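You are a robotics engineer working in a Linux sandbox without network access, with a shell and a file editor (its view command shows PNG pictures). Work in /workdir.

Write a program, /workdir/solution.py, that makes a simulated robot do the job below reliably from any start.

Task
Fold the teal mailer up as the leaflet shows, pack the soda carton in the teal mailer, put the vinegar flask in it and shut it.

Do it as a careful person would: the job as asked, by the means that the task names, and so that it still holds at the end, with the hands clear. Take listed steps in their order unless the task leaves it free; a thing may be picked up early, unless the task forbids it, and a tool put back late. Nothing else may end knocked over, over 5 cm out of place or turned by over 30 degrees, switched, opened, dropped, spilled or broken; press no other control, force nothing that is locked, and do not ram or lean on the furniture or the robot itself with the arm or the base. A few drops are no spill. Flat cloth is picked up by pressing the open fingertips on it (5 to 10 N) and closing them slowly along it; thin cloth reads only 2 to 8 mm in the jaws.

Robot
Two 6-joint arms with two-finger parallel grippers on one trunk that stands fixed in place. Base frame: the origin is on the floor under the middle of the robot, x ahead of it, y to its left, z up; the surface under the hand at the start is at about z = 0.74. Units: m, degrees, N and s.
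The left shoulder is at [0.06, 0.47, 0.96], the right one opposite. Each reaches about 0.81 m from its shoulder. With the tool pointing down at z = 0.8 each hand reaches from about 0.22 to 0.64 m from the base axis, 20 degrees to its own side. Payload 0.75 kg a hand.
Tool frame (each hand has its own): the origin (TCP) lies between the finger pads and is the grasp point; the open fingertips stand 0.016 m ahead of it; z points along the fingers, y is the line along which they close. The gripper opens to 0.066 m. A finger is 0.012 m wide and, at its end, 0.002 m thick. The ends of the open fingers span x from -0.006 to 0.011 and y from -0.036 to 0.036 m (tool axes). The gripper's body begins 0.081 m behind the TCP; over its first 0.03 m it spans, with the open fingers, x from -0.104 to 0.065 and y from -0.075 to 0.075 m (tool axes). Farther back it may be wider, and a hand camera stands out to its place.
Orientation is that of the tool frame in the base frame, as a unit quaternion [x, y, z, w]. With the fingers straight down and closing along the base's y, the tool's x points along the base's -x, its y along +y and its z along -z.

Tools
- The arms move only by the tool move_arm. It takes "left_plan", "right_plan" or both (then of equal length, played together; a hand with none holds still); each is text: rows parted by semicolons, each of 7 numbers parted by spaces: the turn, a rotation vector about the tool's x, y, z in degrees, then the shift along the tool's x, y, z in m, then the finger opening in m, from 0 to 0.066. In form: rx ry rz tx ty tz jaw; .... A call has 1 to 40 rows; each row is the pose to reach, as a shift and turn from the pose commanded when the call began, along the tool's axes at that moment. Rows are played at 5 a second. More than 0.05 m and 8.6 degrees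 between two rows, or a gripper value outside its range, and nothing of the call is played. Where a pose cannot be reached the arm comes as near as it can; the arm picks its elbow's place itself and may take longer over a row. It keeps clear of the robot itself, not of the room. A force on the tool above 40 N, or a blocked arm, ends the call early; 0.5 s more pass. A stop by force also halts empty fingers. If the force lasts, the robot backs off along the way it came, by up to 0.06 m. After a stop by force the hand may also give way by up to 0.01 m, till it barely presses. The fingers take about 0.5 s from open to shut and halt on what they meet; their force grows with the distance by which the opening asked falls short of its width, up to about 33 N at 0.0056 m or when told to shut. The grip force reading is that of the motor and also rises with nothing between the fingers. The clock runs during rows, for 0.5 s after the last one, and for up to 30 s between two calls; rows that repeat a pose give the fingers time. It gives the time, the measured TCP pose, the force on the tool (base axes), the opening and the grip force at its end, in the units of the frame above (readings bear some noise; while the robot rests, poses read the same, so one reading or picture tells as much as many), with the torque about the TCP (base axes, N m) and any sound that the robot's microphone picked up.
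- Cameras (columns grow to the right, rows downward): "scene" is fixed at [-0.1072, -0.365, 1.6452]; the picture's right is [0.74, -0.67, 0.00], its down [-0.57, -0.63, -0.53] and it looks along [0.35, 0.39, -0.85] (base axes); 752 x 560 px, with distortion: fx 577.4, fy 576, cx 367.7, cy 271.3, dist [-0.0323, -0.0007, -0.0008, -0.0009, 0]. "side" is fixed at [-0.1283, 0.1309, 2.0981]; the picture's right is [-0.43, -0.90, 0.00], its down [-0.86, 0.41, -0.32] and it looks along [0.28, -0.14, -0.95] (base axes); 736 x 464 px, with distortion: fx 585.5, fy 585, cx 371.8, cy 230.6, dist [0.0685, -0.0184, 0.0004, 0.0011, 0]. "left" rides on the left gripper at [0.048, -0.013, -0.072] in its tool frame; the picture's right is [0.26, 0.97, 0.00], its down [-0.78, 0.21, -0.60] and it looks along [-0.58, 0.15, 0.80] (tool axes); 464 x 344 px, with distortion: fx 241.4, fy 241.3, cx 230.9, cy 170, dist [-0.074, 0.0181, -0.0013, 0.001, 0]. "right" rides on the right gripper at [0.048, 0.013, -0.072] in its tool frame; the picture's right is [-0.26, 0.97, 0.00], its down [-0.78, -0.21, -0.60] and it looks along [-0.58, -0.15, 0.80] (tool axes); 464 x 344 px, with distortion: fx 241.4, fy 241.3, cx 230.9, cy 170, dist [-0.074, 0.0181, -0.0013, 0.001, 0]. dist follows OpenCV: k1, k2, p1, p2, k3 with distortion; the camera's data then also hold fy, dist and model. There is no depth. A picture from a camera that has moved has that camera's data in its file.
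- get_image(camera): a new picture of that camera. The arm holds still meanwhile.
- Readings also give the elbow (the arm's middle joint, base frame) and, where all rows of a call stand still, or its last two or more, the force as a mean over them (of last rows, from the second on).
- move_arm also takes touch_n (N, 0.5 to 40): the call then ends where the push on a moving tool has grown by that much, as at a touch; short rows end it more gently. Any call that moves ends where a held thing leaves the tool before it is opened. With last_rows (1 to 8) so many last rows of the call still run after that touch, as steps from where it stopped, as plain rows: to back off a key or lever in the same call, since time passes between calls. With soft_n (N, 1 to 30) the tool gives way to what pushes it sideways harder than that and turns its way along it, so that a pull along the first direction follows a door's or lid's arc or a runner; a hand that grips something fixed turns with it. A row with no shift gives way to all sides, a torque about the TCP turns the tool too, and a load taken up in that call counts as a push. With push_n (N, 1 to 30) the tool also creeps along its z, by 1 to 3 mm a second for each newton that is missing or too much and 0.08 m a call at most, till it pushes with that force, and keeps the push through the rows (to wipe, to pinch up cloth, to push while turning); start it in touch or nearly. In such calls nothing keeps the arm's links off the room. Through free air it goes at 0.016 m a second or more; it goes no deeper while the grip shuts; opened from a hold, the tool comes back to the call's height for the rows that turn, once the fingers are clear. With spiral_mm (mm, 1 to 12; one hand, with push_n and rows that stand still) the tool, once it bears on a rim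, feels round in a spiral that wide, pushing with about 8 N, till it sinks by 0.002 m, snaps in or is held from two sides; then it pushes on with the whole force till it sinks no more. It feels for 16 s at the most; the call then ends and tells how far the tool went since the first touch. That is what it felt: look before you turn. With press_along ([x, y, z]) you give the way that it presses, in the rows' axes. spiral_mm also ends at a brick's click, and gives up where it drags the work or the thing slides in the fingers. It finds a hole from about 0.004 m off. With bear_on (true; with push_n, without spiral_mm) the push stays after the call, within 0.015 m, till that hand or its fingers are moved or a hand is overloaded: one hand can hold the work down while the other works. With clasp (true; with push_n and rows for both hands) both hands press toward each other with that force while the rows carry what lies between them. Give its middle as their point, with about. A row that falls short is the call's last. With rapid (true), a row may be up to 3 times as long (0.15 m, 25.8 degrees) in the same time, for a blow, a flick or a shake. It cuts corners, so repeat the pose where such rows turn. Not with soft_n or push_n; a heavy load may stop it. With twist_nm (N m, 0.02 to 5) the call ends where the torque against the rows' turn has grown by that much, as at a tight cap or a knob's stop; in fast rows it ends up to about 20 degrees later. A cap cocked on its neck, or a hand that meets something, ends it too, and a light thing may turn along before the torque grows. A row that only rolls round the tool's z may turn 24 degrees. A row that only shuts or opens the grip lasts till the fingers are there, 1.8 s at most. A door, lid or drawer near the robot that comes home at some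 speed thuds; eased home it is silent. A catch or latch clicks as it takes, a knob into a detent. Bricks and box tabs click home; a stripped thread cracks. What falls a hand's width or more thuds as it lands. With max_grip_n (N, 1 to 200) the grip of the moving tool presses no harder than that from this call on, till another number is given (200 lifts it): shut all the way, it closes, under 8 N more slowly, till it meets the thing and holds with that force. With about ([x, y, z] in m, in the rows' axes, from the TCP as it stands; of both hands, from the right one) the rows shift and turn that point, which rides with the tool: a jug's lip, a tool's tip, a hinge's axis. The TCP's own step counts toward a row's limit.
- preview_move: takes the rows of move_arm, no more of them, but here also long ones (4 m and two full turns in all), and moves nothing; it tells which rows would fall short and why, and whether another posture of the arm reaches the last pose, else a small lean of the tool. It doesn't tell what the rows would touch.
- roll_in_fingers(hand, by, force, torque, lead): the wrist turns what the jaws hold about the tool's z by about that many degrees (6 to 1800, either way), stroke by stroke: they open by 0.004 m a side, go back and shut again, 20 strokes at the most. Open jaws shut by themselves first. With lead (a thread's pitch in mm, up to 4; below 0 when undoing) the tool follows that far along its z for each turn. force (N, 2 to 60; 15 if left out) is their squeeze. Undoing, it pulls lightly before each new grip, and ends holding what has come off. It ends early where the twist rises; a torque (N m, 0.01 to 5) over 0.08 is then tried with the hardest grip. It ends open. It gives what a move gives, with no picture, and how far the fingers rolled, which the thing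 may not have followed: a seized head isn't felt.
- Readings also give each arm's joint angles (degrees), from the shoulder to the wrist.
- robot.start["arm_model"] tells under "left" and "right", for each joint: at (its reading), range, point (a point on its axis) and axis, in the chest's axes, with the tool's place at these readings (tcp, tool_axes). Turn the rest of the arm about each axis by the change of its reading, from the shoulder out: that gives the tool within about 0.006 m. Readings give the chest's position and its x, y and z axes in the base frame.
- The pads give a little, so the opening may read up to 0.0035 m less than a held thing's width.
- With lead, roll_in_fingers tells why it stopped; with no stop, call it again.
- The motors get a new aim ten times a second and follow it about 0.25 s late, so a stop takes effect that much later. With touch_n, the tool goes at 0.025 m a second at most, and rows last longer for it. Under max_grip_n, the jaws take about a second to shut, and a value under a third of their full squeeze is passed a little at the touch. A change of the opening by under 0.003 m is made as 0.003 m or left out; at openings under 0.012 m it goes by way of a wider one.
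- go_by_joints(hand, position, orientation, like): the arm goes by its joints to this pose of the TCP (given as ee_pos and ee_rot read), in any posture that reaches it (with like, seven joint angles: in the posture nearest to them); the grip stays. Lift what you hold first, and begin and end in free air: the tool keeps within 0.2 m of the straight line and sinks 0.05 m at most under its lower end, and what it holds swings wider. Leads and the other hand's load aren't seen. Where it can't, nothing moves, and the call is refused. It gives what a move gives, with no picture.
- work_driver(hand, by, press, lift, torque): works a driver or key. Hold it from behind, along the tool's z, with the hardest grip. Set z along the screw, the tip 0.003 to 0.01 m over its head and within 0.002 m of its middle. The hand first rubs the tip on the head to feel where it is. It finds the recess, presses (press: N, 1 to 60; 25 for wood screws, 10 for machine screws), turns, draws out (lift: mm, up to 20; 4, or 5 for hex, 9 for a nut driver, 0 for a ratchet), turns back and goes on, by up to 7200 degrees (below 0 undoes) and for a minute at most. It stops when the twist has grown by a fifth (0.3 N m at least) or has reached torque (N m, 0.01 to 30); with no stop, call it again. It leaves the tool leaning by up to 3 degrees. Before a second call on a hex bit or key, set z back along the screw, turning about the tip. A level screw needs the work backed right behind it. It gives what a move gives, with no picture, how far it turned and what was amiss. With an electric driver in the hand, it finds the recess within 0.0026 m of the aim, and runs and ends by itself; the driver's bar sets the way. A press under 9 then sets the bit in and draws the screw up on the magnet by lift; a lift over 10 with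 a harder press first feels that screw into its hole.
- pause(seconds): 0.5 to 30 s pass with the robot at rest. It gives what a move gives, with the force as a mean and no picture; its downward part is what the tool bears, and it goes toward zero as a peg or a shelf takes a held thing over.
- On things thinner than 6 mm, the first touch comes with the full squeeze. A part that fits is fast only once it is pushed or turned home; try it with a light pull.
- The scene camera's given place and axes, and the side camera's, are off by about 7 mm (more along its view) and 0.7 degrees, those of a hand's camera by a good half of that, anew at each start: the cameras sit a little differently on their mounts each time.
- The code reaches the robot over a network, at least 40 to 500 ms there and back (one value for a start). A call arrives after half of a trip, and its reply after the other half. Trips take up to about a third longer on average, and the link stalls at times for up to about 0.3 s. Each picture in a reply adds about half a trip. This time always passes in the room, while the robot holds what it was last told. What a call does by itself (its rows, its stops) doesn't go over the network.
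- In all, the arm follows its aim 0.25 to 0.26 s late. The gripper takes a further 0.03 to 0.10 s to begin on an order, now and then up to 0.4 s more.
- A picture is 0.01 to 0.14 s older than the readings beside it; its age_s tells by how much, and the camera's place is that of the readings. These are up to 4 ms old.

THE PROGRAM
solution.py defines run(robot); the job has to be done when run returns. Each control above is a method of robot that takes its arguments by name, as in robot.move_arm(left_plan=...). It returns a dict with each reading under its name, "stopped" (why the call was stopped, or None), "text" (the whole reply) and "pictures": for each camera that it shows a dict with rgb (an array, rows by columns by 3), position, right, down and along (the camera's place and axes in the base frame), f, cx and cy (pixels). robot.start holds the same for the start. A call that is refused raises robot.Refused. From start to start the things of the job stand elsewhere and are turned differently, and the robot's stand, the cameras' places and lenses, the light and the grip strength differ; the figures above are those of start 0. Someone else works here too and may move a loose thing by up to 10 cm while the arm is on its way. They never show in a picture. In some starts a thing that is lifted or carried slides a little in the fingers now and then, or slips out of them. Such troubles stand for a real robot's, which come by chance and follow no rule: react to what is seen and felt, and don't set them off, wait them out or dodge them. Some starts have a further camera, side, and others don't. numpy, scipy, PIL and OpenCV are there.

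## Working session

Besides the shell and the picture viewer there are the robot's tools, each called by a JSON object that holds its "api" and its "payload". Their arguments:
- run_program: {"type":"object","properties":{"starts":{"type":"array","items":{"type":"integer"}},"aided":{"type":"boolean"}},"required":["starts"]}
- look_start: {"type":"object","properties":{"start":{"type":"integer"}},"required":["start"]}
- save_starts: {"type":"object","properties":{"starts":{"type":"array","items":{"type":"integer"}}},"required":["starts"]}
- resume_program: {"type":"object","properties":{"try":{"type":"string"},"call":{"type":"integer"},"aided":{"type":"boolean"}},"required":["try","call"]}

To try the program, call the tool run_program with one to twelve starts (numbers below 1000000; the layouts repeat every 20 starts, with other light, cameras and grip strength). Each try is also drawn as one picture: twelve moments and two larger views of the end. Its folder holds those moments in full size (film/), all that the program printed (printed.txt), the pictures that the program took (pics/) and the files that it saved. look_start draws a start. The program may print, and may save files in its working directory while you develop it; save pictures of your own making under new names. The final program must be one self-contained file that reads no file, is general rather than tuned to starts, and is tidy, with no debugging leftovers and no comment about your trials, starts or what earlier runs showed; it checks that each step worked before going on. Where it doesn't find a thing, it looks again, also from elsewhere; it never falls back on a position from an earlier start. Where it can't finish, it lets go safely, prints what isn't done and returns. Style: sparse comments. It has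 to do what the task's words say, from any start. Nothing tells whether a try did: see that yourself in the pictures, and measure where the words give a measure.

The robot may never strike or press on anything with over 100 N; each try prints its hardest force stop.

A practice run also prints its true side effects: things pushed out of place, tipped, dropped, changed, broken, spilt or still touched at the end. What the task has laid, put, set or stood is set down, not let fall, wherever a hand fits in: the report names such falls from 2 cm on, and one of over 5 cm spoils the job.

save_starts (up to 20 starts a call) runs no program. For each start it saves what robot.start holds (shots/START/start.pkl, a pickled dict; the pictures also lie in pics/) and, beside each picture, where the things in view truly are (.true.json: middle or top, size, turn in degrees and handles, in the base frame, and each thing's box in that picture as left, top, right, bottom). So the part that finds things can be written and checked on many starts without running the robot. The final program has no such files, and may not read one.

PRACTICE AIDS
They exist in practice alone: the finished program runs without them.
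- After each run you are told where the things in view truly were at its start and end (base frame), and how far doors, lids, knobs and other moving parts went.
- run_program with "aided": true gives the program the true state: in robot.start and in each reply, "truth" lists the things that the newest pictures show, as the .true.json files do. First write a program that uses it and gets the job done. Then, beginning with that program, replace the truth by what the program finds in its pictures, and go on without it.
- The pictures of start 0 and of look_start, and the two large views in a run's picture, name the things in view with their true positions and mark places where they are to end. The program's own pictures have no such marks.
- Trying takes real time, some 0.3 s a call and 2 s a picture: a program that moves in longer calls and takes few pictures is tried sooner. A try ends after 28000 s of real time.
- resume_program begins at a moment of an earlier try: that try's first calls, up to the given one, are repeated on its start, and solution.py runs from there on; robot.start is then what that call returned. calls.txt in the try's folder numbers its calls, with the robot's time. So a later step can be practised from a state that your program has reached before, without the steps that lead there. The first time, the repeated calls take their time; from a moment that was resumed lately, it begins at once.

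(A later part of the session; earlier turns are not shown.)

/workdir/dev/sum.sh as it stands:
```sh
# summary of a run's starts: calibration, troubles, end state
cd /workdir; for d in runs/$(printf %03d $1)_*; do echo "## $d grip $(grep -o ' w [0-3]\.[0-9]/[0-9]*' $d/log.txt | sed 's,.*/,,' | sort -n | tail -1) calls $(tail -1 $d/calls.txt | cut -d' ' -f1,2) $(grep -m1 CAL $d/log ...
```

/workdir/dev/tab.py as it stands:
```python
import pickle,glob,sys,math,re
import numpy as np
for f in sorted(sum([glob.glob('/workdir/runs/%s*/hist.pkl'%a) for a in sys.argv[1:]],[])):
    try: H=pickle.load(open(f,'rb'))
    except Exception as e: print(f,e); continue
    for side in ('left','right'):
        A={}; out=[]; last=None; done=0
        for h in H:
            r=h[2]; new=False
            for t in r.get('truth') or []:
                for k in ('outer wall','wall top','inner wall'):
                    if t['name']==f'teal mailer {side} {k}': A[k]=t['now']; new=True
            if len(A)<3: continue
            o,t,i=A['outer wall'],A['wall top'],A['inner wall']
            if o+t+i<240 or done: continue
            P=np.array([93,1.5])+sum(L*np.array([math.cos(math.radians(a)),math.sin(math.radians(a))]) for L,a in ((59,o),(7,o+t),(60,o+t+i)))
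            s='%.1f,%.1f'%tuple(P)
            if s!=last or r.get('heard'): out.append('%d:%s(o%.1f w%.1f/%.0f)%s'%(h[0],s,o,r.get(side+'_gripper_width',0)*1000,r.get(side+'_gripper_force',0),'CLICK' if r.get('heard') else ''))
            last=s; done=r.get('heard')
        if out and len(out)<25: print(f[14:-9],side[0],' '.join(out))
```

{"api": "run_program", "payload": {"starts": [12,14,16,17,19,20,29,8], "aided": true}}

```text
start 12: the program ran to its end; ended at 1173 s after 424 calls; force stops 0; side effects: none; picture: runs/057_start12/film.png
truly, at the start (base frame, m): teal mailer middle [0.342, 0.03, 0.75], turned -90.0 degrees; soda carton middle [0.331, 0.31, 0.764], turned 109.0 degrees; teal mailer inside top [0.346, 0.03, 0.752], turned -90.0 degrees; vinegar flask middle [0.321, -0.309, 0.761], turned -18.0 degrees; teal mailer left outer wall middle [0.342, 0.153, 0.75], turned to 0.0 degrees (shut 90.0, open 0.0); teal mailer left wall top middle [0.342, 0.186, 0.75], turned to -0.0 degrees (shut 90.0, open 0.0); teal mailer left inner wall middle [0.342, 0.218, 0.75], turned to -0.0 degrees (shut 90.0, open 0.0); teal mailer left front ear middle [0.257, 0.145, 0.75], turned to -0.0 degrees (shut 90.0, open 0.0); teal mailer right front ear middle [0.257, -0.085, 0.75], turned to -0.0 degrees (shut 90.0, open 0.0); teal mailer right outer wall middle [0.342, -0.093, 0.75], turned to 0.0 degrees (shut 90.0, open 0.0); teal mailer right wall top middle [0.342, -0.126, 0.75], turned to -0.0 degrees (shut 90.0, open 0.0); teal mailer left back ear middle [0.427, 0.145, 0.75], turned to 0.0 degrees (shut 90.0, open 0.0); teal mailer right inner wall middle [0.342, -0.158, 0.75], turned to -0.0 degrees (shut 90.0, open 0.0);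 teal mailer front wall middle [0.256, 0.03, 0.75], turned to 0.0 degrees (shut 90.0, open 0.0); teal mailer right back ear middle [0.427, -0.085, 0.75], turned to 0.0 degrees (shut 90.0, open 0.0); teal mailer back wall middle [0.428, 0.03, 0.75], turned to -0.0 degrees (shut 90.0, open 0.0)
truly, at the end (base frame, m): teal mailer middle [0.351, -0.002, 0.75], turned -91.0 degrees; soda carton middle [0.358, 0.03, 0.767], turned -1.0 degrees; vinegar flask middle [0.353, -0.039, 0.764], turned -1.0 degrees; teal mailer left wall top middle [0.353, 0.088, 0.81], turned to 85.3 degrees (shut 90.0, open 0.0); teal mailer right wall top middle [0.35, -0.093, 0.809], turned to 93.7 degrees (shut 90.0, open 0.0); teal mailer left outer wall middle [0.353, 0.091, 0.78], turned to 89.5 degrees (shut 90.0, open 0.0); teal mailer left front ear middle [0.321, 0.088, 0.779], turned to 89.5 degrees (shut 90.0, open 0.0); teal mailer right outer wall middle [0.35, -0.096, 0.78], turned to 89.5 degrees (shut 90.0, open 0.0); teal mailer right front ear middle [0.318, -0.092, 0.779], turned to 89.5 degrees (shut 90.0, open 0.0); teal mailer left inner wall middle [0.353, 0.084, 0.781], turned to 94.0 degrees (shut 90.0, open 0.0); teal mailer left lid wing middle [0.353, 0.078, 0.786], turned to 94.2 degrees (shut 90.0, open 0.0); teal mailer right lid wing middle [0.351, -0.083, 0.786], turned to 93.5 degrees (shut 90.0, open 0.0); teal mailer right inner wall middle [0.35, -0.089, 0.78], turned to 85.6 degrees (shut 90.0, open 0.0); teal mailer left back ear middle [0.384, 0.087, 0.778], turned to 89.5 degrees (shut 90.0, open 0.0); teal mailer right back ear middle [0.381, -0.093, 0.778], turned to 89.5 degrees (shut 90.0, open 0.0); teal mailer lid middle [0.352, -0.002, 0.807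], turned to 91.1 degrees (shut 90.0, open 0.0)
truly, parts that move: teal mailer left outer wall turns from 90 (shut) to 0 (open) degrees: 0 at the start, -3.2 to 90.4 on the way, 89.5 at the end; teal mailer left wall top turns from 90 (shut) to 0 (open) degrees: -0 at the start, -0.2 to 97.7 on the way, 85.3 at the end; teal mailer left inner wall turns from 90 (shut) to 0 (open) degrees: -0 at the start, -0 to 109.7 on the way, 94 at the end; teal mailer left front ear turns from 90 (shut) to 0 (open) degrees: -0 at the start, -21.6 to 172 on the way, 89.5 at the end; teal mailer right front ear turns from 90 (shut) to 0 (open) degrees: -0 at the start, -21.6 to 172 on the way, 89.5 at the end; teal mailer right outer wall turns from 90 (shut) to 0 (open) degrees: 0 at the start, -1.5 to 90.5 on the way, 89.5 at the end; teal mailer right wall top turns from 90 (shut) to 0 (open) degrees: -0 at the start, -0.2 to 98.7 on the way, 93.7 at the end; teal mailer left back ear turns from 90 (shut) to 0 (open) degrees: 0 at the start, 0 to 168.8 on the way, 89.5 at the end
The mailer is folded, packed and shut.

start 14: the program ran to its end; ended at 986 s after 416 calls; force stops 1, the hardest at 40 N; side effects: none; picture: runs/057_start14/film.png
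truly, at the start (base frame, m): teal mailer middle [0.337, -0.011, 0.75], turned -90.0 degrees; soda carton middle [0.356, 0.32, 0.764], turned -136.0 degrees; teal mailer inside top [0.341, -0.011, 0.752], turned -90.0 degrees; vinegar flask middle [0.418, -0.371, 0.761], turned 95.0 degrees; teal mailer right inner wall middle [0.337, -0.199, 0.75], turned to -0.0 degrees (shut 90.0, open 0.0); teal mailer right wall top middle [0.337, -0.167, 0.75], turned to -0.0 degrees (shut 90.0, open 0.0); teal mailer left outer wall middle [0.337, 0.112, 0.75], turned to -0.0 degrees (shut 90.0, open 0.0); teal mailer left wall top middle [0.337, 0.145, 0.75], turned to -0.0 degrees (shut 90.0, open 0.0); teal mailer right outer wall middle [0.337, -0.134, 0.75], turned to 0.0 degrees (shut 90.0, open 0.0); teal mailer left inner wall middle [0.337, 0.177, 0.75], turned to -0.0 degrees (shut 90.0, open 0.0); teal mailer right back ear middle [0.422, -0.126, 0.75], turned to 0.0 degrees (shut 90.0, open 0.0); teal mailer left front ear middle [0.252, 0.104, 0.75], turned to -0.0 degrees (shut 90.0, open 0.0); teal mailer left back ear middle [0.422, 0.104, 0.75], turned to -0.0 degrees (shut 90.0, open 0.0); teal mailer right front ear middle [0.252, -0.126, 0.75], turned to -0.0 degrees (shut 90.0, open 0.0); teal mailer right lid wing middle [0.508, -0.115, 0.75], turned to 0.0 degrees (shut 90.0, open 0.0); teal mailer front wall middle [0.251, -0.011, 0.75], turned to 0.0 degrees (shut 90.0, open 0.0)
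truly, at the end (base frame, m): teal mailer middle [0.355, 0.008, 0.75], turned -92.0 degrees; soda carton middle [0.361, 0.042, 0.767], turned 177.0 degrees; teal mailer inside top [0.359, 0.008, 0.752], turned -92.0 degrees; vinegar flask middle [0.357, -0.028, 0.764], turned 178.0 degrees; teal mailer left wall top middle [0.359, 0.099, 0.81], turned to 85.7 degrees (shut 90.0, open 0.0); teal mailer right wall top middle [0.351, -0.082, 0.81], turned to 83.8 degrees (shut 90.0, open 0.0); teal mailer left outer wall middle [0.359, 0.102, 0.78], turned to 89.5 degrees (shut 90.0, open 0.0); teal mailer left front ear middle [0.327, 0.1, 0.779], turned to 89.5 degrees (shut 90.0, open 0.0); teal mailer right outer wall middle [0.351, -0.085, 0.78], turned to 89.6 degrees (shut 90.0, open 0.0); teal mailer left inner wall middle [0.359, 0.095, 0.781], turned to 93.6 degrees (shut 90.0, open 0.0); teal mailer left lid wing middle [0.359, 0.089, 0.786], turned to 93.3 degrees (shut 90.0, open 0.0); teal mailer right front ear middle [0.319, -0.08, 0.779], turned to 89.5 degrees (shut 90.0, open 0.0); teal mailer right inner wall middle [0.351, -0.078, 0.781], turned to 95.5 degrees (shut 90.0, open 0.0); teal mailer right lid wing middle [0.352, -0.072, 0.786], turned to 94.0 degrees (shut 90.0, open 0.0); teal mailer left back ear middle [0.39, 0.097, 0.778], turned to 89.5 degrees (shut 90.0, open 0.0); teal mailer right back ear middle [0.382, -0.083, 0.778], turned to 89.5 degrees (shut 90.0, open 0.0)
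truly, parts that move: teal mailer right inner wall turns from 90 (shut) to 0 (open) degrees: -0 at the start, -0 to 109.4 on the way, 95.5 at the end; teal mailer right wall top turns from 90 (shut) to 0 (open) degrees: -0 at the start, -0.2 to 98.8 on the way, 83.8 at the end; teal mailer left outer wall turns from 90 (shut) to 0 (open) degrees: -0 at the start, -3.2 to 90.5 on the way, 89.5 at the end; teal mailer left wall top turns from 90 (shut) to 0 (open) degrees: -0 at the start, -0.2 to 97.7 on the way, 85.7 at the end; teal mailer right outer wall turns from 90 (shut) to 0 (open) degrees: 0 at the start, -0.6 to 90.4 on the way, 89.6 at the end; teal mailer left inner wall turns from 90 (shut) to 0 (open) degrees: -0 at the start, -0 to 109.5 on the way, 93.6 at the end; teal mailer right back ear turns from 90 (shut) to 0 (open) degrees: 0 at the start, 0 to 169.1 on the way, 89.5 at the end; teal mailer left front ear turns from 90 (shut) to 0 (open) degrees: -0 at the start, -26.3 to 172 on the way, 89.5 at the end
Trying to roll in the right wall: a move ended early: stopped in row 5 (right hand): the force on the tool passed its limit at 40 N (the readings are from after
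The mailer is folded, packed and shut.

start 16: the program ran to its end; ended at 974 s after 406 calls; force stops 0; side effects: none; picture: runs/057_start16/film.png
truly, at the start (base frame, m): teal mailer middle [0.34, -0.028, 0.75], turned -90.0 degrees; soda carton middle [0.389, 0.356, 0.764], turned -154.0 degrees; teal mailer inside top [0.344, -0.028, 0.752], turned -90.0 degrees; vinegar flask middle [0.458, -0.372, 0.761], turned -87.0 degrees; teal mailer right wall top middle [0.341, -0.184, 0.75], turned to -0.0 degrees (shut 90.0, open 0.0); teal mailer right inner wall middle [0.341, -0.216, 0.75], turned to -0.0 degrees (shut 90.0, open 0.0); teal mailer right outer wall middle [0.341, -0.151, 0.75], turned to 0.0 degrees (shut 90.0, open 0.0); teal mailer right back ear middle [0.425, -0.143, 0.75], turned to 0.0 degrees (shut 90.0, open 0.0); teal mailer right front ear middle [0.256, -0.143, 0.75], turned to -0.0 degrees (shut 90.0, open 0.0); teal mailer right lid wing middle [0.512, -0.131, 0.75], turned to 0.0 degrees (shut 90.0, open 0.0); teal mailer back wall middle [0.426, -0.028, 0.75], turned to -0.0 degrees (shut 90.0, open 0.0); cleaning kit board middle [0.418, -0.028, 0.744], turned -90.0 degrees; teal mailer left front ear middle [0.255, 0.087, 0.75], turned to -0.0 degrees (shut 90.0, open 0.0); teal mailer left outer wall middle [0.34, 0.095, 0.75], turned to 0.0 degrees (shut 90.0, open 0.0); teal mailer left wall top middle [0.339, 0.128, 0.75], turned to -0.0 degrees (shut 90.0, open 0.0); teal mailer front wall middle [0.254, -0.028, 0.75], turned to 0.0 degrees (shut 90.0, open 0.0)
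truly, at the end (base frame, m): teal mailer middle [0.369, 0.002, 0.75], turned -89.0 degrees; soda carton middle [0.371, 0.035, 0.767], turned -174.0 degrees; teal mailer inside top [0.373, 0.002, 0.752], turned -89.0 degrees; vinegar flask middle [0.371, -0.034, 0.764], turned 0.0 degrees; teal mailer left wall top middle [0.366, 0.092, 0.81], turned to 88.6 degrees (shut 90.0, open 0.0); teal mailer right wall top middle [0.371, -0.088, 0.81], turned to 81.0 degrees (shut 90.0, open 0.0); teal mailer left outer wall middle [0.366, 0.095, 0.78], turned to 89.5 degrees (shut 90.0, open 0.0); teal mailer left front ear middle [0.334, 0.091, 0.779], turned to 89.5 degrees (shut 90.0, open 0.0); teal mailer right outer wall middle [0.371, -0.092, 0.78], turned to 89.6 degrees (shut 90.0, open 0.0); teal mailer left lid wing middle [0.367, 0.083, 0.786], turned to 92.1 degrees (shut 90.0, open 0.0); teal mailer left inner wall middle [0.366, 0.088, 0.781], turned to 90.7 degrees (shut 90.0, open 0.0); teal mailer right front ear middle [0.339, -0.089, 0.779], turned to 89.5 degrees (shut 90.0, open 0.0); teal mailer right inner wall middle [0.371, -0.085, 0.782], turned to 98.2 degrees (shut 90.0, open 0.0); teal mailer right lid wing middle [0.371, -0.079, 0.786], turned to 93.2 degrees (shut 90.0, open 0.0); teal mailer left back ear middle [0.397, 0.093, 0.778], turned to 89.5 degrees (shut 90.0, open 0.0); teal mailer right back ear middle [0.402, -0.088, 0.778], turned to 89.5 degrees (shut 90.0, open 0.0)
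truly, parts that move: teal mailer right wall top turns from 90 (shut) to 0 (open) degrees: -0 at the start, -0.1 to 97.1 on the way, 81 at the end; teal mailer right inner wall turns from 90 (shut) to 0 (open) degrees: -0 at the start, -0 to 109.7 on the way, 98.2 at the end; teal mailer right outer wall turns from 90 (shut) to 0 (open) degrees: 0 at the start, -1.4 to 90.4 on the way, 89.6 at the end; teal mailer right back ear turns from 90 (shut) to 0 (open) degrees: 0 at the start, 0 to 169.9 on the way, 89.5 at the end; teal mailer right front ear turns from 90 (shut) to 0 (open) degrees: -0 at the start, -27.1 to 172 on the way, 89.5 at the end; teal mailer right lid wing turns from 90 (shut) to 0 (open) degrees: 0 at the start, 0 to 171.2 on the way, 93.2 at the end; teal mailer back wall turns from 90 (shut) to 0 (open) degrees: -0 at the start, -0 to 91.3 on the way, 91.2 at the end; teal mailer left front ear turns from 90 (shut) to 0 (open) degrees: -0 at the start, -27.1 to 169.5 on the way, 89.5 at the end
The mailer is folded, packed and shut.

start 17: the program ran to its end; ended at 1063 s after 419 calls; force stops 0; side effects: none; picture: runs/057_start17/film.png
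truly, at the start (base frame, m): teal mailer middle [0.342, 0.03, 0.75], turned -90.0 degrees; soda carton middle [0.335, 0.347, 0.764], turned -104.0 degrees; teal mailer inside top [0.346, 0.03, 0.752], turned -90.0 degrees; vinegar flask middle [0.334, -0.272, 0.761], turned -74.0 degrees; teal mailer right outer wall middle [0.342, -0.093, 0.75], turned to 0.0 degrees (shut 90.0, open 0.0); teal mailer right wall top middle [0.342, -0.126, 0.75], turned to -0.0 degrees (shut 90.0, open 0.0); teal mailer right inner wall middle [0.342, -0.158, 0.75], turned to -0.0 degrees (shut 90.0, open 0.0); teal mailer right front ear middle [0.257, -0.085, 0.75], turned to -0.0 degrees (shut 90.0, open 0.0); teal mailer right back ear middle [0.427, -0.085, 0.75], turned to 0.0 degrees (shut 90.0, open 0.0); teal mailer front wall middle [0.256, 0.03, 0.75], turned to 0.0 degrees (shut 90.0, open 0.0); teal mailer back wall middle [0.428, 0.03, 0.75], turned to -0.0 degrees (shut 90.0, open 0.0); cleaning kit board middle [0.42, 0.03, 0.744], turned -90.0 degrees; teal mailer right lid wing middle [0.513, -0.074, 0.75], turned to 0.0 degrees (shut 90.0, open 0.0); teal mailer left inner wall middle [0.342, 0.218, 0.75], turned to -0.0 degrees (shut 90.0, open 0.0); teal mailer left wall top middle [0.342, 0.186, 0.75], turned to -0.0 degrees (shut 90.0, open 0.0); teal mailer left outer wall middle [0.342, 0.153, 0.75], turned to 0.0 degrees (shut 90.0, open 0.0)
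truly, at the end (base frame, m): teal mailer middle [0.357, -0.006, 0.75], turned -89.0 degrees; soda carton middle [0.363, 0.027, 0.767], turned -180.0 degrees; teal mailer inside top [0.361, -0.006, 0.752], turned -89.0 degrees; vinegar flask middle [0.361, -0.042, 0.764], turned 1.0 degrees; teal mailer left wall top middle [0.356, 0.084, 0.81], turned to 83.3 degrees (shut 90.0, open 0.0); teal mailer right wall top middle [0.358, -0.096, 0.81], turned to 83.5 degrees (shut 90.0, open 0.0); teal mailer left outer wall middle [0.356, 0.087, 0.78], turned to 89.6 degrees (shut 90.0, open 0.0); teal mailer left front ear middle [0.324, 0.083, 0.779], turned to 89.5 degrees (shut 90.0, open 0.0); teal mailer left inner wall middle [0.356, 0.08, 0.781], turned to 95.9 degrees (shut 90.0, open 0.0); teal mailer left lid wing middle [0.356, 0.075, 0.786], turned to 92.3 degrees (shut 90.0, open 0.0); teal mailer right outer wall middle [0.358, -0.1, 0.78], turned to 89.6 degrees (shut 90.0, open 0.0); teal mailer right front ear middle [0.326, -0.097, 0.779], turned to 89.5 degrees (shut 90.0, open 0.0); teal mailer right inner wall middle [0.358, -0.093, 0.781], turned to 95.7 degrees (shut 90.0, open 0.0); teal mailer right lid wing middle [0.358, -0.086, 0.786], turned to 94.7 degrees (shut 90.0, open 0.0); teal mailer left back ear middle [0.387, 0.084, 0.778], turned to 89.5 degrees (shut 90.0, open 0.0); teal mailer right back ear middle [0.389, -0.096, 0.778], turned to 89.5 degrees (shut 90.0, open 0.0)
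truly, parts that move: teal mailer right outer wall turns from 90 (shut) to 0 (open) degrees: 0 at the start, -3 to 90.5 on the way, 89.6 at the end; teal mailer right wall top turns from 90 (shut) to 0 (open) degrees: -0 at the start, -0.2 to 98.2 on the way, 83.5 at the end; teal mailer right inner wall turns from 90 (shut) to 0 (open) degrees: -0 at the start, -0 to 109.5 on the way, 95.7 at the end; teal mailer right front ear turns from 90 (shut) to 0 (open) degrees: -0 at the start, -22.2 to 172 on the way, 89.5 at the end; teal mailer right back ear turns from 90 (shut) to 0 (open) degrees: 0 at the start, 0 to 166.9 on the way, 89.5 at the end; teal mailer front wall turns from 90 (shut) to 0 (open) degrees: 0 at the start, 0 to 144.3 on the way, 89.2 at the end; teal mailer back wall turns from 90 (shut) to 0 (open) degrees: -0 at the start, -0 to 91.3 on the way, 91.2 at the end; teal mailer right lid wing turns from 90 (shut) to 0 (open) degrees: 0 at the start, 0 to 172 on the way, 94.7 at the end
The mailer is folded, packed and shut.

start 19: the program ran to its end; ended at 1141 s after 444 calls; force stops 0; side effects: none; picture: runs/057_start19/film.png
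truly, at the start (base frame, m): teal mailer middle [0.342, 0.08, 0.75], turned -90.0 degrees; soda carton middle [0.349, 0.401, 0.764], turned 73.0 degrees; teal mailer inside top [0.346, 0.08, 0.752], turned -90.0 degrees; vinegar flask middle [0.29, -0.262, 0.761], turned 104.0 degrees; teal mailer left inner wall middle [0.342, 0.268, 0.75], turned to -0.0 degrees (shut 90.0, open 0.0); teal mailer left back ear middle [0.427, 0.195, 0.75], turned to 0.0 degrees (shut 90.0, open 0.0); teal mailer left wall top middle [0.342, 0.236, 0.75], turned to -0.0 degrees (shut 90.0, open 0.0); teal mailer left lid wing middle [0.513, 0.184, 0.75], turned to 0.0 degrees (shut 90.0, open 0.0); teal mailer left outer wall middle [0.342, 0.203, 0.75], turned to 0.0 degrees (shut 90.0, open 0.0); teal mailer right front ear middle [0.257, -0.035, 0.75], turned to -0.0 degrees (shut 90.0, open 0.0); teal mailer right outer wall middle [0.342, -0.043, 0.75], turned to 0.0 degrees (shut 90.0, open 0.0); teal mailer right wall top middle [0.342, -0.076, 0.75], turned to -0.0 degrees (shut 90.0, open 0.0); teal mailer right inner wall middle [0.342, -0.108, 0.75], turned to -0.0 degrees (shut 90.0, open 0.0); teal mailer front wall middle [0.256, 0.08, 0.75], turned to 0.0 degrees (shut 90.0, open 0.0); teal mailer right back ear middle [0.427, -0.035, 0.75], turned to 0.0 degrees (shut 90.0, open 0.0); teal mailer left front ear middle [0.257, 0.195, 0.75], turned to -0.0 degrees (shut 90.0, open 0.0)
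truly, at the end (base frame, m): teal mailer middle [0.362, 0.008, 0.75], turned -89.0 degrees; soda carton middle [0.367, 0.038, 0.767], turned 1.0 degrees; teal mailer inside top [0.366, 0.008, 0.752], turned -89.0 degrees; vinegar flask middle [0.366, -0.028, 0.764], turned -178.0 degrees; teal mailer left wall top middle [0.361, 0.098, 0.81], turned to 80.7 degrees (shut 90.0, open 0.0); teal mailer right wall top middle [0.363, -0.083, 0.81], turned to 81.0 degrees (shut 90.0, open 0.0); teal mailer left outer wall middle [0.36, 0.101, 0.78], turned to 89.6 degrees (shut 90.0, open 0.0); teal mailer left front ear middle [0.329, 0.097, 0.779], turned to 89.5 degrees (shut 90.0, open 0.0); teal mailer right outer wall middle [0.363, -0.086, 0.78], turned to 89.6 degrees (shut 90.0, open 0.0); teal mailer left inner wall middle [0.361, 0.094, 0.782], turned to 98.5 degrees (shut 90.0, open 0.0); teal mailer right front ear middle [0.331, -0.083, 0.779], turned to 89.5 degrees (shut 90.0, open 0.0); teal mailer left lid wing middle [0.361, 0.088, 0.786], turned to 93.4 degrees (shut 90.0, open 0.0); teal mailer right inner wall middle [0.363, -0.079, 0.782], turned to 98.2 degrees (shut 90.0, open 0.0); teal mailer right lid wing middle [0.363, -0.073, 0.786], turned to 93.7 degrees (shut 90.0, open 0.0); teal mailer left back ear middle [0.391, 0.098, 0.778], turned to 89.5 degrees (shut 90.0, open 0.0); cleaning kit board middle [0.42, 0.08, 0.744], turned -90.0 degrees
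truly, parts that move: teal mailer left inner wall turns from 90 (shut) to 0 (open) degrees: -0 at the start, -0 to 109 on the way, 98.5 at the end; teal mailer left back ear turns from 90 (shut) to 0 (open) degrees: 0 at the start, 0 to 165.8 on the way, 89.5 at the end; teal mailer left wall top turns from 90 (shut) to 0 (open) degrees: -0 at the start, -0.2 to 97 on the way, 80.7 at the end; teal mailer left lid wing turns from 90 (shut) to 0 (open) degrees: 0 at the start, 0 to 172 on the way, 93.4 at the end; teal mailer left outer wall turns from 90 (shut) to 0 (open) degrees: 0 at the start, -3.7 to 90.5 on the way, 89.6 at the end; teal mailer right front ear turns from 90 (shut) to 0 (open) degrees: -0 at the start, -21.6 to 171.3 on the way, 89.5 at the end; teal mailer right outer wall turns from 90 (shut) to 0 (open) degrees: 0 at the start, -1.2 to 90.4 on the way, 89.6 at the end; teal mailer right wall top turns from 90 (shut) to 0 (open) degrees: -0 at the start, -0.1 to 98.1 on the way, 81 at the end
Trying to shut the mailer: the lid does not stay shut.
The mailer is folded, packed and shut.

start 20: the program ran to its end; ended at 1110 s after 401 calls; force stops 0; side effects: none; picture: runs/057_start20/film.png
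truly, at the start (base frame, m): teal mailer middle [0.292, 0.03, 0.75], turned -90.0 degrees; soda carton middle [0.244, 0.327, 0.764], turned 51.0 degrees; teal mailer inside top [0.296, 0.03, 0.752], turned -90.0 degrees; vinegar flask middle [0.28, -0.332, 0.761], turned -28.0 degrees; teal mailer left back ear middle [0.377, 0.145, 0.75], turned to -0.0 degrees (shut 90.0, open 0.0); teal mailer left wall top middle [0.292, 0.186, 0.75], turned to -0.0 degrees (shut 90.0, open 0.0); teal mailer left outer wall middle [0.292, 0.153, 0.75], turned to 0.0 degrees (shut 90.0, open 0.0); teal mailer left inner wall middle [0.292, 0.218, 0.75], turned to -0.0 degrees (shut 90.0, open 0.0); teal mailer left lid wing middle [0.463, 0.133, 0.75], turned to 0.0 degrees (shut 90.0, open 0.0); teal mailer right wall top middle [0.292, -0.126, 0.75], turned to -0.0 degrees (shut 90.0, open 0.0); teal mailer right outer wall middle [0.292, -0.093, 0.75], turned to 0.0 degrees (shut 90.0, open 0.0); teal mailer right inner wall middle [0.292, -0.158, 0.75], turned to -0.0 degrees (shut 90.0, open 0.0); teal mailer right back ear middle [0.377, -0.085, 0.75], turned to 0.0 degrees (shut 90.0, open 0.0); teal mailer back wall middle [0.378, 0.03, 0.75], turned to -0.0 degrees (shut 90.0, open 0.0); cleaning kit board middle [0.37, 0.03, 0.744], turned -90.0 degrees; teal mailer left front ear middle [0.207, 0.145, 0.75], turned to -0.0 degrees (shut 90.0, open 0.0)
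truly, at the end (base frame, m): teal mailer middle [0.353, 0.002, 0.75], turned -90.0 degrees; soda carton middle [0.359, 0.034, 0.767], turned -179.0 degrees; teal mailer inside top [0.357, 0.002, 0.752], turned -90.0 degrees; vinegar flask middle [0.358, -0.033, 0.764], turned 179.0 degrees; teal mailer left wall top middle [0.354, 0.092, 0.81], turned to 82.0 degrees (shut 90.0, open 0.0); teal mailer right wall top middle [0.353, -0.088, 0.81], turned to 80.4 degrees (shut 90.0, open 0.0); teal mailer left outer wall middle [0.354, 0.096, 0.78], turned to 89.6 degrees (shut 90.0, open 0.0); teal mailer left front ear middle [0.322, 0.093, 0.779], turned to 89.5 degrees (shut 90.0, open 0.0); teal mailer right outer wall middle [0.353, -0.091, 0.78], turned to 89.6 degrees (shut 90.0, open 0.0); teal mailer left inner wall middle [0.354, 0.089, 0.781], turned to 97.2 degrees (shut 90.0, open 0.0); teal mailer left lid wing middle [0.354, 0.084, 0.786], turned to 91.2 degrees (shut 90.0, open 0.0); teal mailer right front ear middle [0.321, -0.088, 0.779], turned to 89.5 degrees (shut 90.0, open 0.0); teal mailer right inner wall middle [0.353, -0.084, 0.782], turned to 98.8 degrees (shut 90.0, open 0.0); teal mailer right lid wing middle [0.353, -0.078, 0.786], turned to 93.6 degrees (shut 90.0, open 0.0); teal mailer left back ear middle [0.385, 0.092, 0.778], turned to 89.5 degrees (shut 90.0, open 0.0); teal mailer right back ear middle [0.384, -0.088, 0.778], turned to 89.5 degrees (shut 90.0, open 0.0)
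truly, parts that move: teal mailer left back ear turns from 90 (shut) to 0 (open) degrees: -0 at the start, -0 to 170.5 on the way, 89.5 at the end; teal mailer left wall top turns from 90 (shut) to 0 (open) degrees: -0 at the start, -0.2 to 98 on the way, 82 at the end; teal mailer left outer wall turns from 90 (shut) to 0 (open) degrees: 0 at the start, -2.3 to 90.4 on the way, 89.6 at the end; teal mailer left inner wall turns from 90 (shut) to 0 (open) degrees: -0 at the start, -0 to 105.8 on the way, 97.2 at the end; teal mailer left lid wing turns from 90 (shut) to 0 (open) degrees: 0 at the start, 0 to 172 on the way, 91.2 at the end; teal mailer right wall top turns from 90 (shut) to 0 (open) degrees: -0 at the start, -0.2 to 98.1 on the way, 80.4 at the end; teal mailer right outer wall turns from 90 (shut) to 0 (open) degrees: 0 at the start, -1.8 to 90.4 on the way, 89.6 at the end; teal mailer right inner wall turns from 90 (shut) to 0 (open) degrees: -0 at the start, -0 to 109.7 on the way, 98.8 at the end
The mailer is folded, packed and shut.

start 29: the program ran to its end; ended at 1081 s after 420 calls; force stops 0; side effects: none; picture: runs/057_start29/film.png
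truly, at the start (base frame, m): teal mailer middle [0.342, -0.02, 0.75], turned -90.0 degrees; soda carton middle [0.42, 0.328, 0.764], turned 124.0 degrees; teal mailer inside top [0.346, -0.02, 0.752], turned -90.0 degrees; vinegar flask middle [0.389, -0.374, 0.761], turned -18.0 degrees; teal mailer left wall top middle [0.342, 0.136, 0.75], turned to -0.0 degrees (shut 90.0, open 0.0); teal mailer left outer wall middle [0.342, 0.103, 0.75], turned to 0.0 degrees (shut 90.0, open 0.0); teal mailer left inner wall middle [0.342, 0.168, 0.75], turned to -0.0 degrees (shut 90.0, open 0.0); teal mailer left front ear middle [0.257, 0.095, 0.75], turned to -0.0 degrees (shut 90.0, open 0.0); teal mailer left back ear middle [0.427, 0.095, 0.75], turned to 0.0 degrees (shut 90.0, open 0.0); teal mailer front wall middle [0.256, -0.02, 0.75], turned to 0.0 degrees (shut 90.0, open 0.0); teal mailer back wall middle [0.428, -0.02, 0.75], turned to -0.0 degrees (shut 90.0, open 0.0); teal mailer right outer wall middle [0.342, -0.143, 0.75], turned to 0.0 degrees (shut 90.0, open 0.0); teal mailer right wall top middle [0.342, -0.176, 0.75], turned to -0.0 degrees (shut 90.0, open 0.0); cleaning kit board middle [0.42, -0.02, 0.744], turned -90.0 degrees; teal mailer right inner wall middle [0.342, -0.208, 0.75], turned to -0.0 degrees (shut 90.0, open 0.0); teal mailer left lid wing middle [0.513, 0.083, 0.75], turned to 0.0 degrees (shut 90.0, open 0.0)
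truly, at the end (base frame, m): teal mailer middle [0.359, -0.003, 0.75], turned -89.0 degrees; soda carton middle [0.367, 0.03, 0.767], turned 0.0 degrees; teal mailer inside top [0.363, -0.003, 0.752], turned -89.0 degrees; vinegar flask middle [0.364, -0.039, 0.764], turned 0.0 degrees; teal mailer left wall top middle [0.357, 0.088, 0.81], turned to 83.8 degrees (shut 90.0, open 0.0); teal mailer right wall top middle [0.361, -0.093, 0.81], turned to 83.9 degrees (shut 90.0, open 0.0); teal mailer left outer wall middle [0.357, 0.091, 0.78], turned to 89.6 degrees (shut 90.0, open 0.0); teal mailer left front ear middle [0.325, 0.087, 0.779], turned to 89.5 degrees (shut 90.0, open 0.0); teal mailer right outer wall middle [0.361, -0.096, 0.78], turned to 89.6 degrees (shut 90.0, open 0.0); teal mailer left inner wall middle [0.357, 0.084, 0.781], turned to 95.5 degrees (shut 90.0, open 0.0); teal mailer right front ear middle [0.329, -0.094, 0.779], turned to 89.5 degrees (shut 90.0, open 0.0); teal mailer left lid wing middle [0.358, 0.079, 0.786], turned to 92.2 degrees (shut 90.0, open 0.0); teal mailer right inner wall middle [0.361, -0.089, 0.781], turned to 95.4 degrees (shut 90.0, open 0.0); teal mailer right lid wing middle [0.361, -0.084, 0.786], turned to 92.7 degrees (shut 90.0, open 0.0); teal mailer left back ear middle [0.388, 0.088, 0.778], turned to 89.5 degrees (shut 90.0, open 0.0); teal mailer right back ear middle [0.392, -0.092, 0.778], turned to 89.5 degrees (shut 90.0, open 0.0)
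truly, parts that move: teal mailer left wall top turns from 90 (shut) to 0 (open) degrees: -0 at the start, -0.1 to 98 on the way, 83.8 at the end; teal mailer left outer wall turns from 90 (shut) to 0 (open) degrees: 0 at the start, -2.3 to 90.4 on the way, 89.6 at the end; teal mailer left inner wall turns from 90 (shut) to 0 (open) degrees: -0 at the start, -0 to 108.9 on the way, 95.5 at the end; teal mailer left front ear turns from 90 (shut) to 0 (open) degrees: -0 at the start, -23.5 to 170.3 on the way, 89.5 at the end; teal mailer left back ear turns from 90 (shut) to 0 (open) degrees: 0 at the start, 0 to 166.3 on the way, 89.5 at the end; teal mailer front wall turns from 90 (shut) to 0 (open) degrees: 0 at the start, 0 to 144.8 on the way, 89.2 at the end; teal mailer back wall turns from 90 (shut) to 0 (open) degrees: -0 at the start, -0 to 91.3 on the way, 91.2 at the end; teal mailer right outer wall turns from 90 (shut) to 0 (open) degrees: 0 at the start, -0.6 to 90.4 on the way, 89.6 at the end
Trying to shut the mailer: the mailer does not look as it should.
The mailer is folded, packed and shut.

start 8: the program ran to its end; ended at 1017 s after 397 calls; force stops 0; side effects: none; picture: runs/057_start8/film.png
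truly, at the start (base frame, m): teal mailer middle [0.342, -0.02, 0.75], turned -90.0 degrees; soda carton middle [0.36, 0.35, 0.764], turned -133.0 degrees; teal mailer inside top [0.346, -0.02, 0.752], turned -90.0 degrees; vinegar flask middle [0.359, -0.359, 0.761], turned 10.0 degrees; teal mailer left wall top middle [0.342, 0.136, 0.75], turned to -0.0 degrees (shut 90.0, open 0.0); teal mailer left inner wall middle [0.342, 0.168, 0.75], turned to -0.0 degrees (shut 90.0, open 0.0); teal mailer left outer wall middle [0.342, 0.103, 0.75], turned to 0.0 degrees (shut 90.0, open 0.0); teal mailer left front ear middle [0.257, 0.095, 0.75], turned to -0.0 degrees (shut 90.0, open 0.0); teal mailer right outer wall middle [0.342, -0.143, 0.75], turned to 0.0 degrees (shut 90.0, open 0.0); teal mailer right wall top middle [0.342, -0.176, 0.75], turned to -0.0 degrees (shut 90.0, open 0.0); teal mailer left back ear middle [0.427, 0.095, 0.75], turned to 0.0 degrees (shut 90.0, open 0.0); teal mailer right inner wall middle [0.342, -0.208, 0.75], turned to -0.0 degrees (shut 90.0, open 0.0); teal mailer right front ear middle [0.257, -0.135, 0.75], turned to -0.0 degrees (shut 90.0, open 0.0); teal mailer right back ear middle [0.427, -0.135, 0.75], turned to 0.0 degrees (shut 90.0, open 0.0); teal mailer front wall middle [0.256, -0.02, 0.75], turned to 0.0 degrees (shut 90.0, open 0.0); teal mailer back wall middle [0.428, -0.02, 0.75], turned to -0.0 degrees (shut 90.0, open 0.0)
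truly, at the end (base frame, m): teal mailer middle [0.362, -0.002, 0.75], turned -91.0 degrees; soda carton middle [0.368, 0.03, 0.767], turned 179.0 degrees; teal mailer inside top [0.366, -0.002, 0.752], turned -91.0 degrees; vinegar flask middle [0.368, -0.038, 0.764], turned 178.0 degrees; teal mailer left wall top middle [0.364, 0.088, 0.81], turned to 82.9 degrees (shut 90.0, open 0.0); teal mailer right wall top middle [0.361, -0.092, 0.81], turned to 82.4 degrees (shut 90.0, open 0.0); teal mailer left outer wall middle [0.364, 0.091, 0.78], turned to 89.6 degrees (shut 90.0, open 0.0); teal mailer right outer wall middle [0.361, -0.096, 0.78], turned to 89.6 degrees (shut 90.0, open 0.0); teal mailer left front ear middle [0.332, 0.089, 0.779], turned to 89.5 degrees (shut 90.0, open 0.0); teal mailer right front ear middle [0.329, -0.092, 0.779], turned to 89.5 degrees (shut 90.0, open 0.0); teal mailer left inner wall middle [0.364, 0.084, 0.781], turned to 96.3 degrees (shut 90.0, open 0.0); teal mailer left lid wing middle [0.364, 0.079, 0.786], turned to 93.0 degrees (shut 90.0, open 0.0); teal mailer right inner wall middle [0.361, -0.088, 0.781], turned to 96.9 degrees (shut 90.0, open 0.0); teal mailer right lid wing middle [0.361, -0.083, 0.786], turned to 94.0 degrees (shut 90.0, open 0.0); teal mailer left back ear middle [0.395, 0.087, 0.778], turned to 89.5 degrees (shut 90.0, open 0.0); teal mailer right back ear middle [0.392, -0.093, 0.778], turned to 89.5 degrees (shut 90.0, open 0.0)
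truly, parts that move: teal mailer left wall top turns from 90 (shut) to 0 (open) degrees: -0 at the start, -0.2 to 97.7 on the way, 82.9 at the end; teal mailer left inner wall turns from 90 (shut) to 0 (open) degrees: -0 at the start, -0 to 109 on the way, 96.3 at the end; teal mailer left outer wall turns from 90 (shut) to 0 (open) degrees: 0 at the start, -1.7 to 90.5 on the way, 89.6 at the end; teal mailer left front ear turns from 90 (shut) to 0 (open) degrees: -0 at the start, -24.4 to 171.2 on the way, 89.5 at the end; teal mailer right outer wall turns from 90 (shut) to 0 (open) degrees: 0 at the start, -2.5 to 90.4 on the way, 89.6 at the end; teal mailer right wall top turns from 90 (shut) to 0 (open) degrees: -0 at the start, -0.2 to 98.2 on the way, 82.4 at the end; teal mailer left back ear turns from 90 (shut) to 0 (open) degrees: 0 at the start, 0 to 168.9 on the way, 89.5 at the end; teal mailer right inner wall turns from 90 (shut) to 0 (open) degrees: -0 at the start, -0 to 108.6 on the way, 96.9 at the end
The mailer is folded, packed and shut.
```

```bash
cd /workdir; mkdir -p keep/057; cp dev/{motion,model,vision,steps,job}.py keep/057/; sh dev/sum.sh 57; python3 dev/tab.py 057 | awk '{print $1,$2,NF-2,$NF}' | tr '\n' ';'; echo; F='s/ (L|R)(t|i|o|fe|be) [0-9-]+(\([0-9-]+\))?//g'; for d in runs/057_*; do echo $d; grep -E "tuck_in|^4.. steady|^3.. steady" $d/log.txt | sed -E "$F; s,(board|carton|flask) [^ ]+ ?,,g" | cut -c1-120; grep LOOK $d/log.txt | tail -1 | sed -E "$F"; done
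```

```text
## runs/057_start12 grip 34 calls 424 1172.2 err [ 5.   2.4 -0.2] -0.1 ag 3387 0.79 min 0.70
## runs/057_start14 grip 34 calls 416 985.7 err [ 2.4  4.1 -1.3] 0.7 ag 3401 0.81 min 0.71
  266 roll in the right wall:  row 5 (right hand): the force on the tool passed its limit at 40 N (the readings are 
## runs/057_start16 grip 34 calls 406 973.5 err [-0.5 -0.5  0. ] -0.0 ag 3389 0.82 min 0.69
## runs/057_start17 grip 33 calls 419 1063.0 err [ 3.6  3.5 -0.2] 0.4 ag 3329 0.82 min 0.74
## runs/057_start19 grip 34 calls 444 1140.5 err [ 1.8 -6.1  1. ] -0.4 ag 3294 0.84 min 0.72
  420 shut the mailer: the lid does not stay shut.
## runs/057_start20 grip 34 calls 401 1109.8 err [ 5.7 -1.2 -0. ] -0.0 ag 3343 0.87 min 0.75
## runs/057_start29 grip 34 calls 420 1080.7 err [ 1.1 -0.9  1.2] -0.4 ag 3476 0.85 min 0.77
  396 shut the mailer: the mailer does not look as it should.
## runs/057_start8 grip 34 calls 397 1016.8 err [-2.4  5.2 -0.2] 0.6 ag 3386 0.86 min 0.73
057_start12 l 16 w59.9/0)CLICK;057_start12 r 12 w59.9/1)CLICK;057_start14 l 16 w60.0/1)CLICK;057_start14 r 8 w9.2/4)CLICK;057_start16 l 16 w59.3/0)CLICK;057_start16 r 8 w9.2/4)CLICK;057_start17 l 16 w61.3/0)CLICK;057_start17 r 6 w9.2/4)CLICK;057_start19 l 16 w59.3/0)CLICK;057_start19 r 6 w9.1/4)CLICK;057_start20 l 6 w9.9/8)CLICK;057_start20 r 6 w9.2/3)CLICK;057_start29 l 10 w59.2/0)CLICK;057_start29 r 8 w9.3/6)CLICK;057_start8 l 16 w60.7/0)CLICK;057_start8 r 6 w9.2/3)CLICK;
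runs/057_start12
403 steady r -9,-89,64 e 0,1,3 F -5,-6,24 w 59.8/0 | box 351,-4,-0.5
415 tuck_in l -25,0,71 e 8,0,9 F 0,0,9 w 56.9/3 | TUCK 117 LID 61 FRONT 90 BACK 91 box 352,-3,-1.0
416 tuck_in l -60,0,52 e 6,2,0 F 1,5,8 w 59.4/2 | FRONT 89 TUCK 88 LID 91 box 351,-3,-1.0
424 LOOK lr 356,0,-0.9 err 5.0,2.4,-0.1 ag 311 0.99 LID 91(91) TUCK 88(88) 3s
runs/057_start14
395 steady r -9,-89,64 e 1,0,2 F -1,-3,23 w 59.6/1 | 
407 tuck_in l -25,0,71 e 8,0,7 F 0,0,9 w 57.6/2 | TUCK 116 LID 65 BACK 91 box 356,7,-3.0
408 tuck_in l -60,0,52 e 5,3,1 F 1,1,12 w 61.6/2 | FRONT 89 TUCK 88 LID 91 box 355,8,-2.5
416 LOOK lr 357,13,-1.6 err 2.2,4.3,0.9 ag 295 1.00 LID 91(91) TUCK 88(88) Lw 96(93) Rw 97(94) 2s
runs/057_start16
385 steady r -9,-89,64 e 1,-1,0 F -2,-3,19 w 59.4/0 | 
397 tuck_in l -25,0,71 e 8,0,8 F -2,2,9 w 56.9/2 | TUCK 116 LID 62 FRONT 90 BACK 91
398 tuck_in l -60,0,52 e 6,3,-2 F 3,-1,9 w 60.6/2 | FRONT 89 TUCK 88 LID 91
406 LOOK lr 368,1,1.4 err -0.8,-0.7,-0.2 ag 325 0.99 LID 90(91) TUCK 88(88) Lw 95(92) Rw 97(93) 2s
runs/057_start17
398 steady r -9,-89,64 e 2,1,3 F -5,-5,21 w 58.8/0 | 
410 tuck_in l -25,0,71 e 11,0,11 F 0,0,10 w 56.6/3 | TUCK 121 Rw 96 LID 58 BACK 91 box 358,-7,0.0
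411 tuck_in l -60,0,52 e 7,3,0 F 3,1,9 w 60.2/2 | FRONT 89 TUCK 88 Rw 95 LID 91 box 357,-7,0.5
419 LOOK lr 361,-3,1.2 err 3.7,3.2,0.6 ag 331 0.98 LID 91(91) TUCK 88(88) Lw 97(92) Rw 99(95) 3s
runs/057_start19
399 steady r -9,-89,64 e -1,2,1 F -2,-3,21 w 59.5/0 | 
411 tuck_in l -25,0,71 e 8,0,7 F -2,1,9 w 55.9/3 | TUCK 117 LID 61 BACK 91 box 362,6,0.5
412 tuck_in l -60,0,52 e 5,2,4 F 0,2,13 w 59.5/2 | TUCK 48 FRONT 91 LID 86 box 361,6,0.5
429 steady r -9,-89,64 e -1,0,0 F -4,-5,22 w 59.5/0 | 
435 tuck_in l -25,0,71 e 8,-1,6 F -1,0,8 w 55.9/2 | TUCK 117 LID 64 BACK 90 box 362,7,0.5
436 tuck_in l -60,0,52 e 6,2,-2 F 4,-2,8 w 61.0/2 | FRONT 89 TUCK 88 LID 91 box 361,7,0.5
444 LOOK lr 362,1,0.4 err 0.4,-6.3,-0.4 ag 296 1.00 LID 91(91) TUCK 88(88) Lw 97(93) Rw 96(94) 2s
runs/057_start20
380 steady r -9,-89,64 e 0,-1,0 F -3,-5,22 w 59.6/0 | 
392 tuck_in l -25,0,71 e 9,0,8 F 0,-1,9 w 57.2/3 | TUCK 118 LID 63 BACK 91 box 354,2,-0.5
393 tuck_in l -60,0,52 e 5,2,0 F 2,1,10 w 58.5/2 | FRONT 89 TUCK 88 LID 91
401 LOOK lr 359,1,-0.2 err 5.3,-0.9,0.1 ag 328 0.99 LID 91(91) TUCK 88(88) Lw 96(91) 3s
runs/057_start29
375 steady r -9,-89,64 e -1,0,0 F -7,-4,20 w 59.8/0 | box 358,-4,2.0
387 tuck_in l -25,0,71 e 11,0,9 F 1,2,9 w 57.6/3 | TUCK 120 LID 56 FRONT 90 BACK 91 box 359,-3,1.5
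388 tuck_in l -60,0,52 e 6,1,3 F -1,4,14 w 59.2/2 | TUCK 47 FRONT 91 LID 86
405 steady r -9,-89,64 e 1,-1,-2 F 0,-3,18 w 59.5/0 | box 359,-3,1.0
411 tuck_in l -25,0,71 e 9,1,5 F -1,-1,8 w 56.6/3 | TUCK 118 LID 64 BACK 90 box 359,-3,1.0
412 tuck_in l -60,0,52 e 4,3,-3 F 0,1,8 w 60.2/2 | FRONT 89 TUCK 88 LID 91 box 359,-3,1.5
420 LOOK lr 360,-4,1.1 err 0.9,-0.9,-0.3 ag 288 0.99 LID 91(91) TUCK 88(88) Lw 95(92) 2s
runs/057_start8
376 steady r -9,-89,64 e -2,1,2 F -4,-3,24 w 59.6/0 | box 363,-3,-1.5
388 tuck_in l -25,0,71 e 9,0,8 F 0,0,10 w 56.2/3 | TUCK 120 Rw 97 LID 61 FRONT 90 BACK 91 
389 tuck_in l -60,0,52 e 6,3,-1 F 2,1,11 w 61.1/2 | FRONT 89 TUCK 88 Rw 94 LID 91 box 362,-3,-1.0
397 LOOK lr 360,4,-0.4 err -2.6,5.6,0.5 ag 336 0.99 LID 91(91) TUCK 88(88) 2s
```

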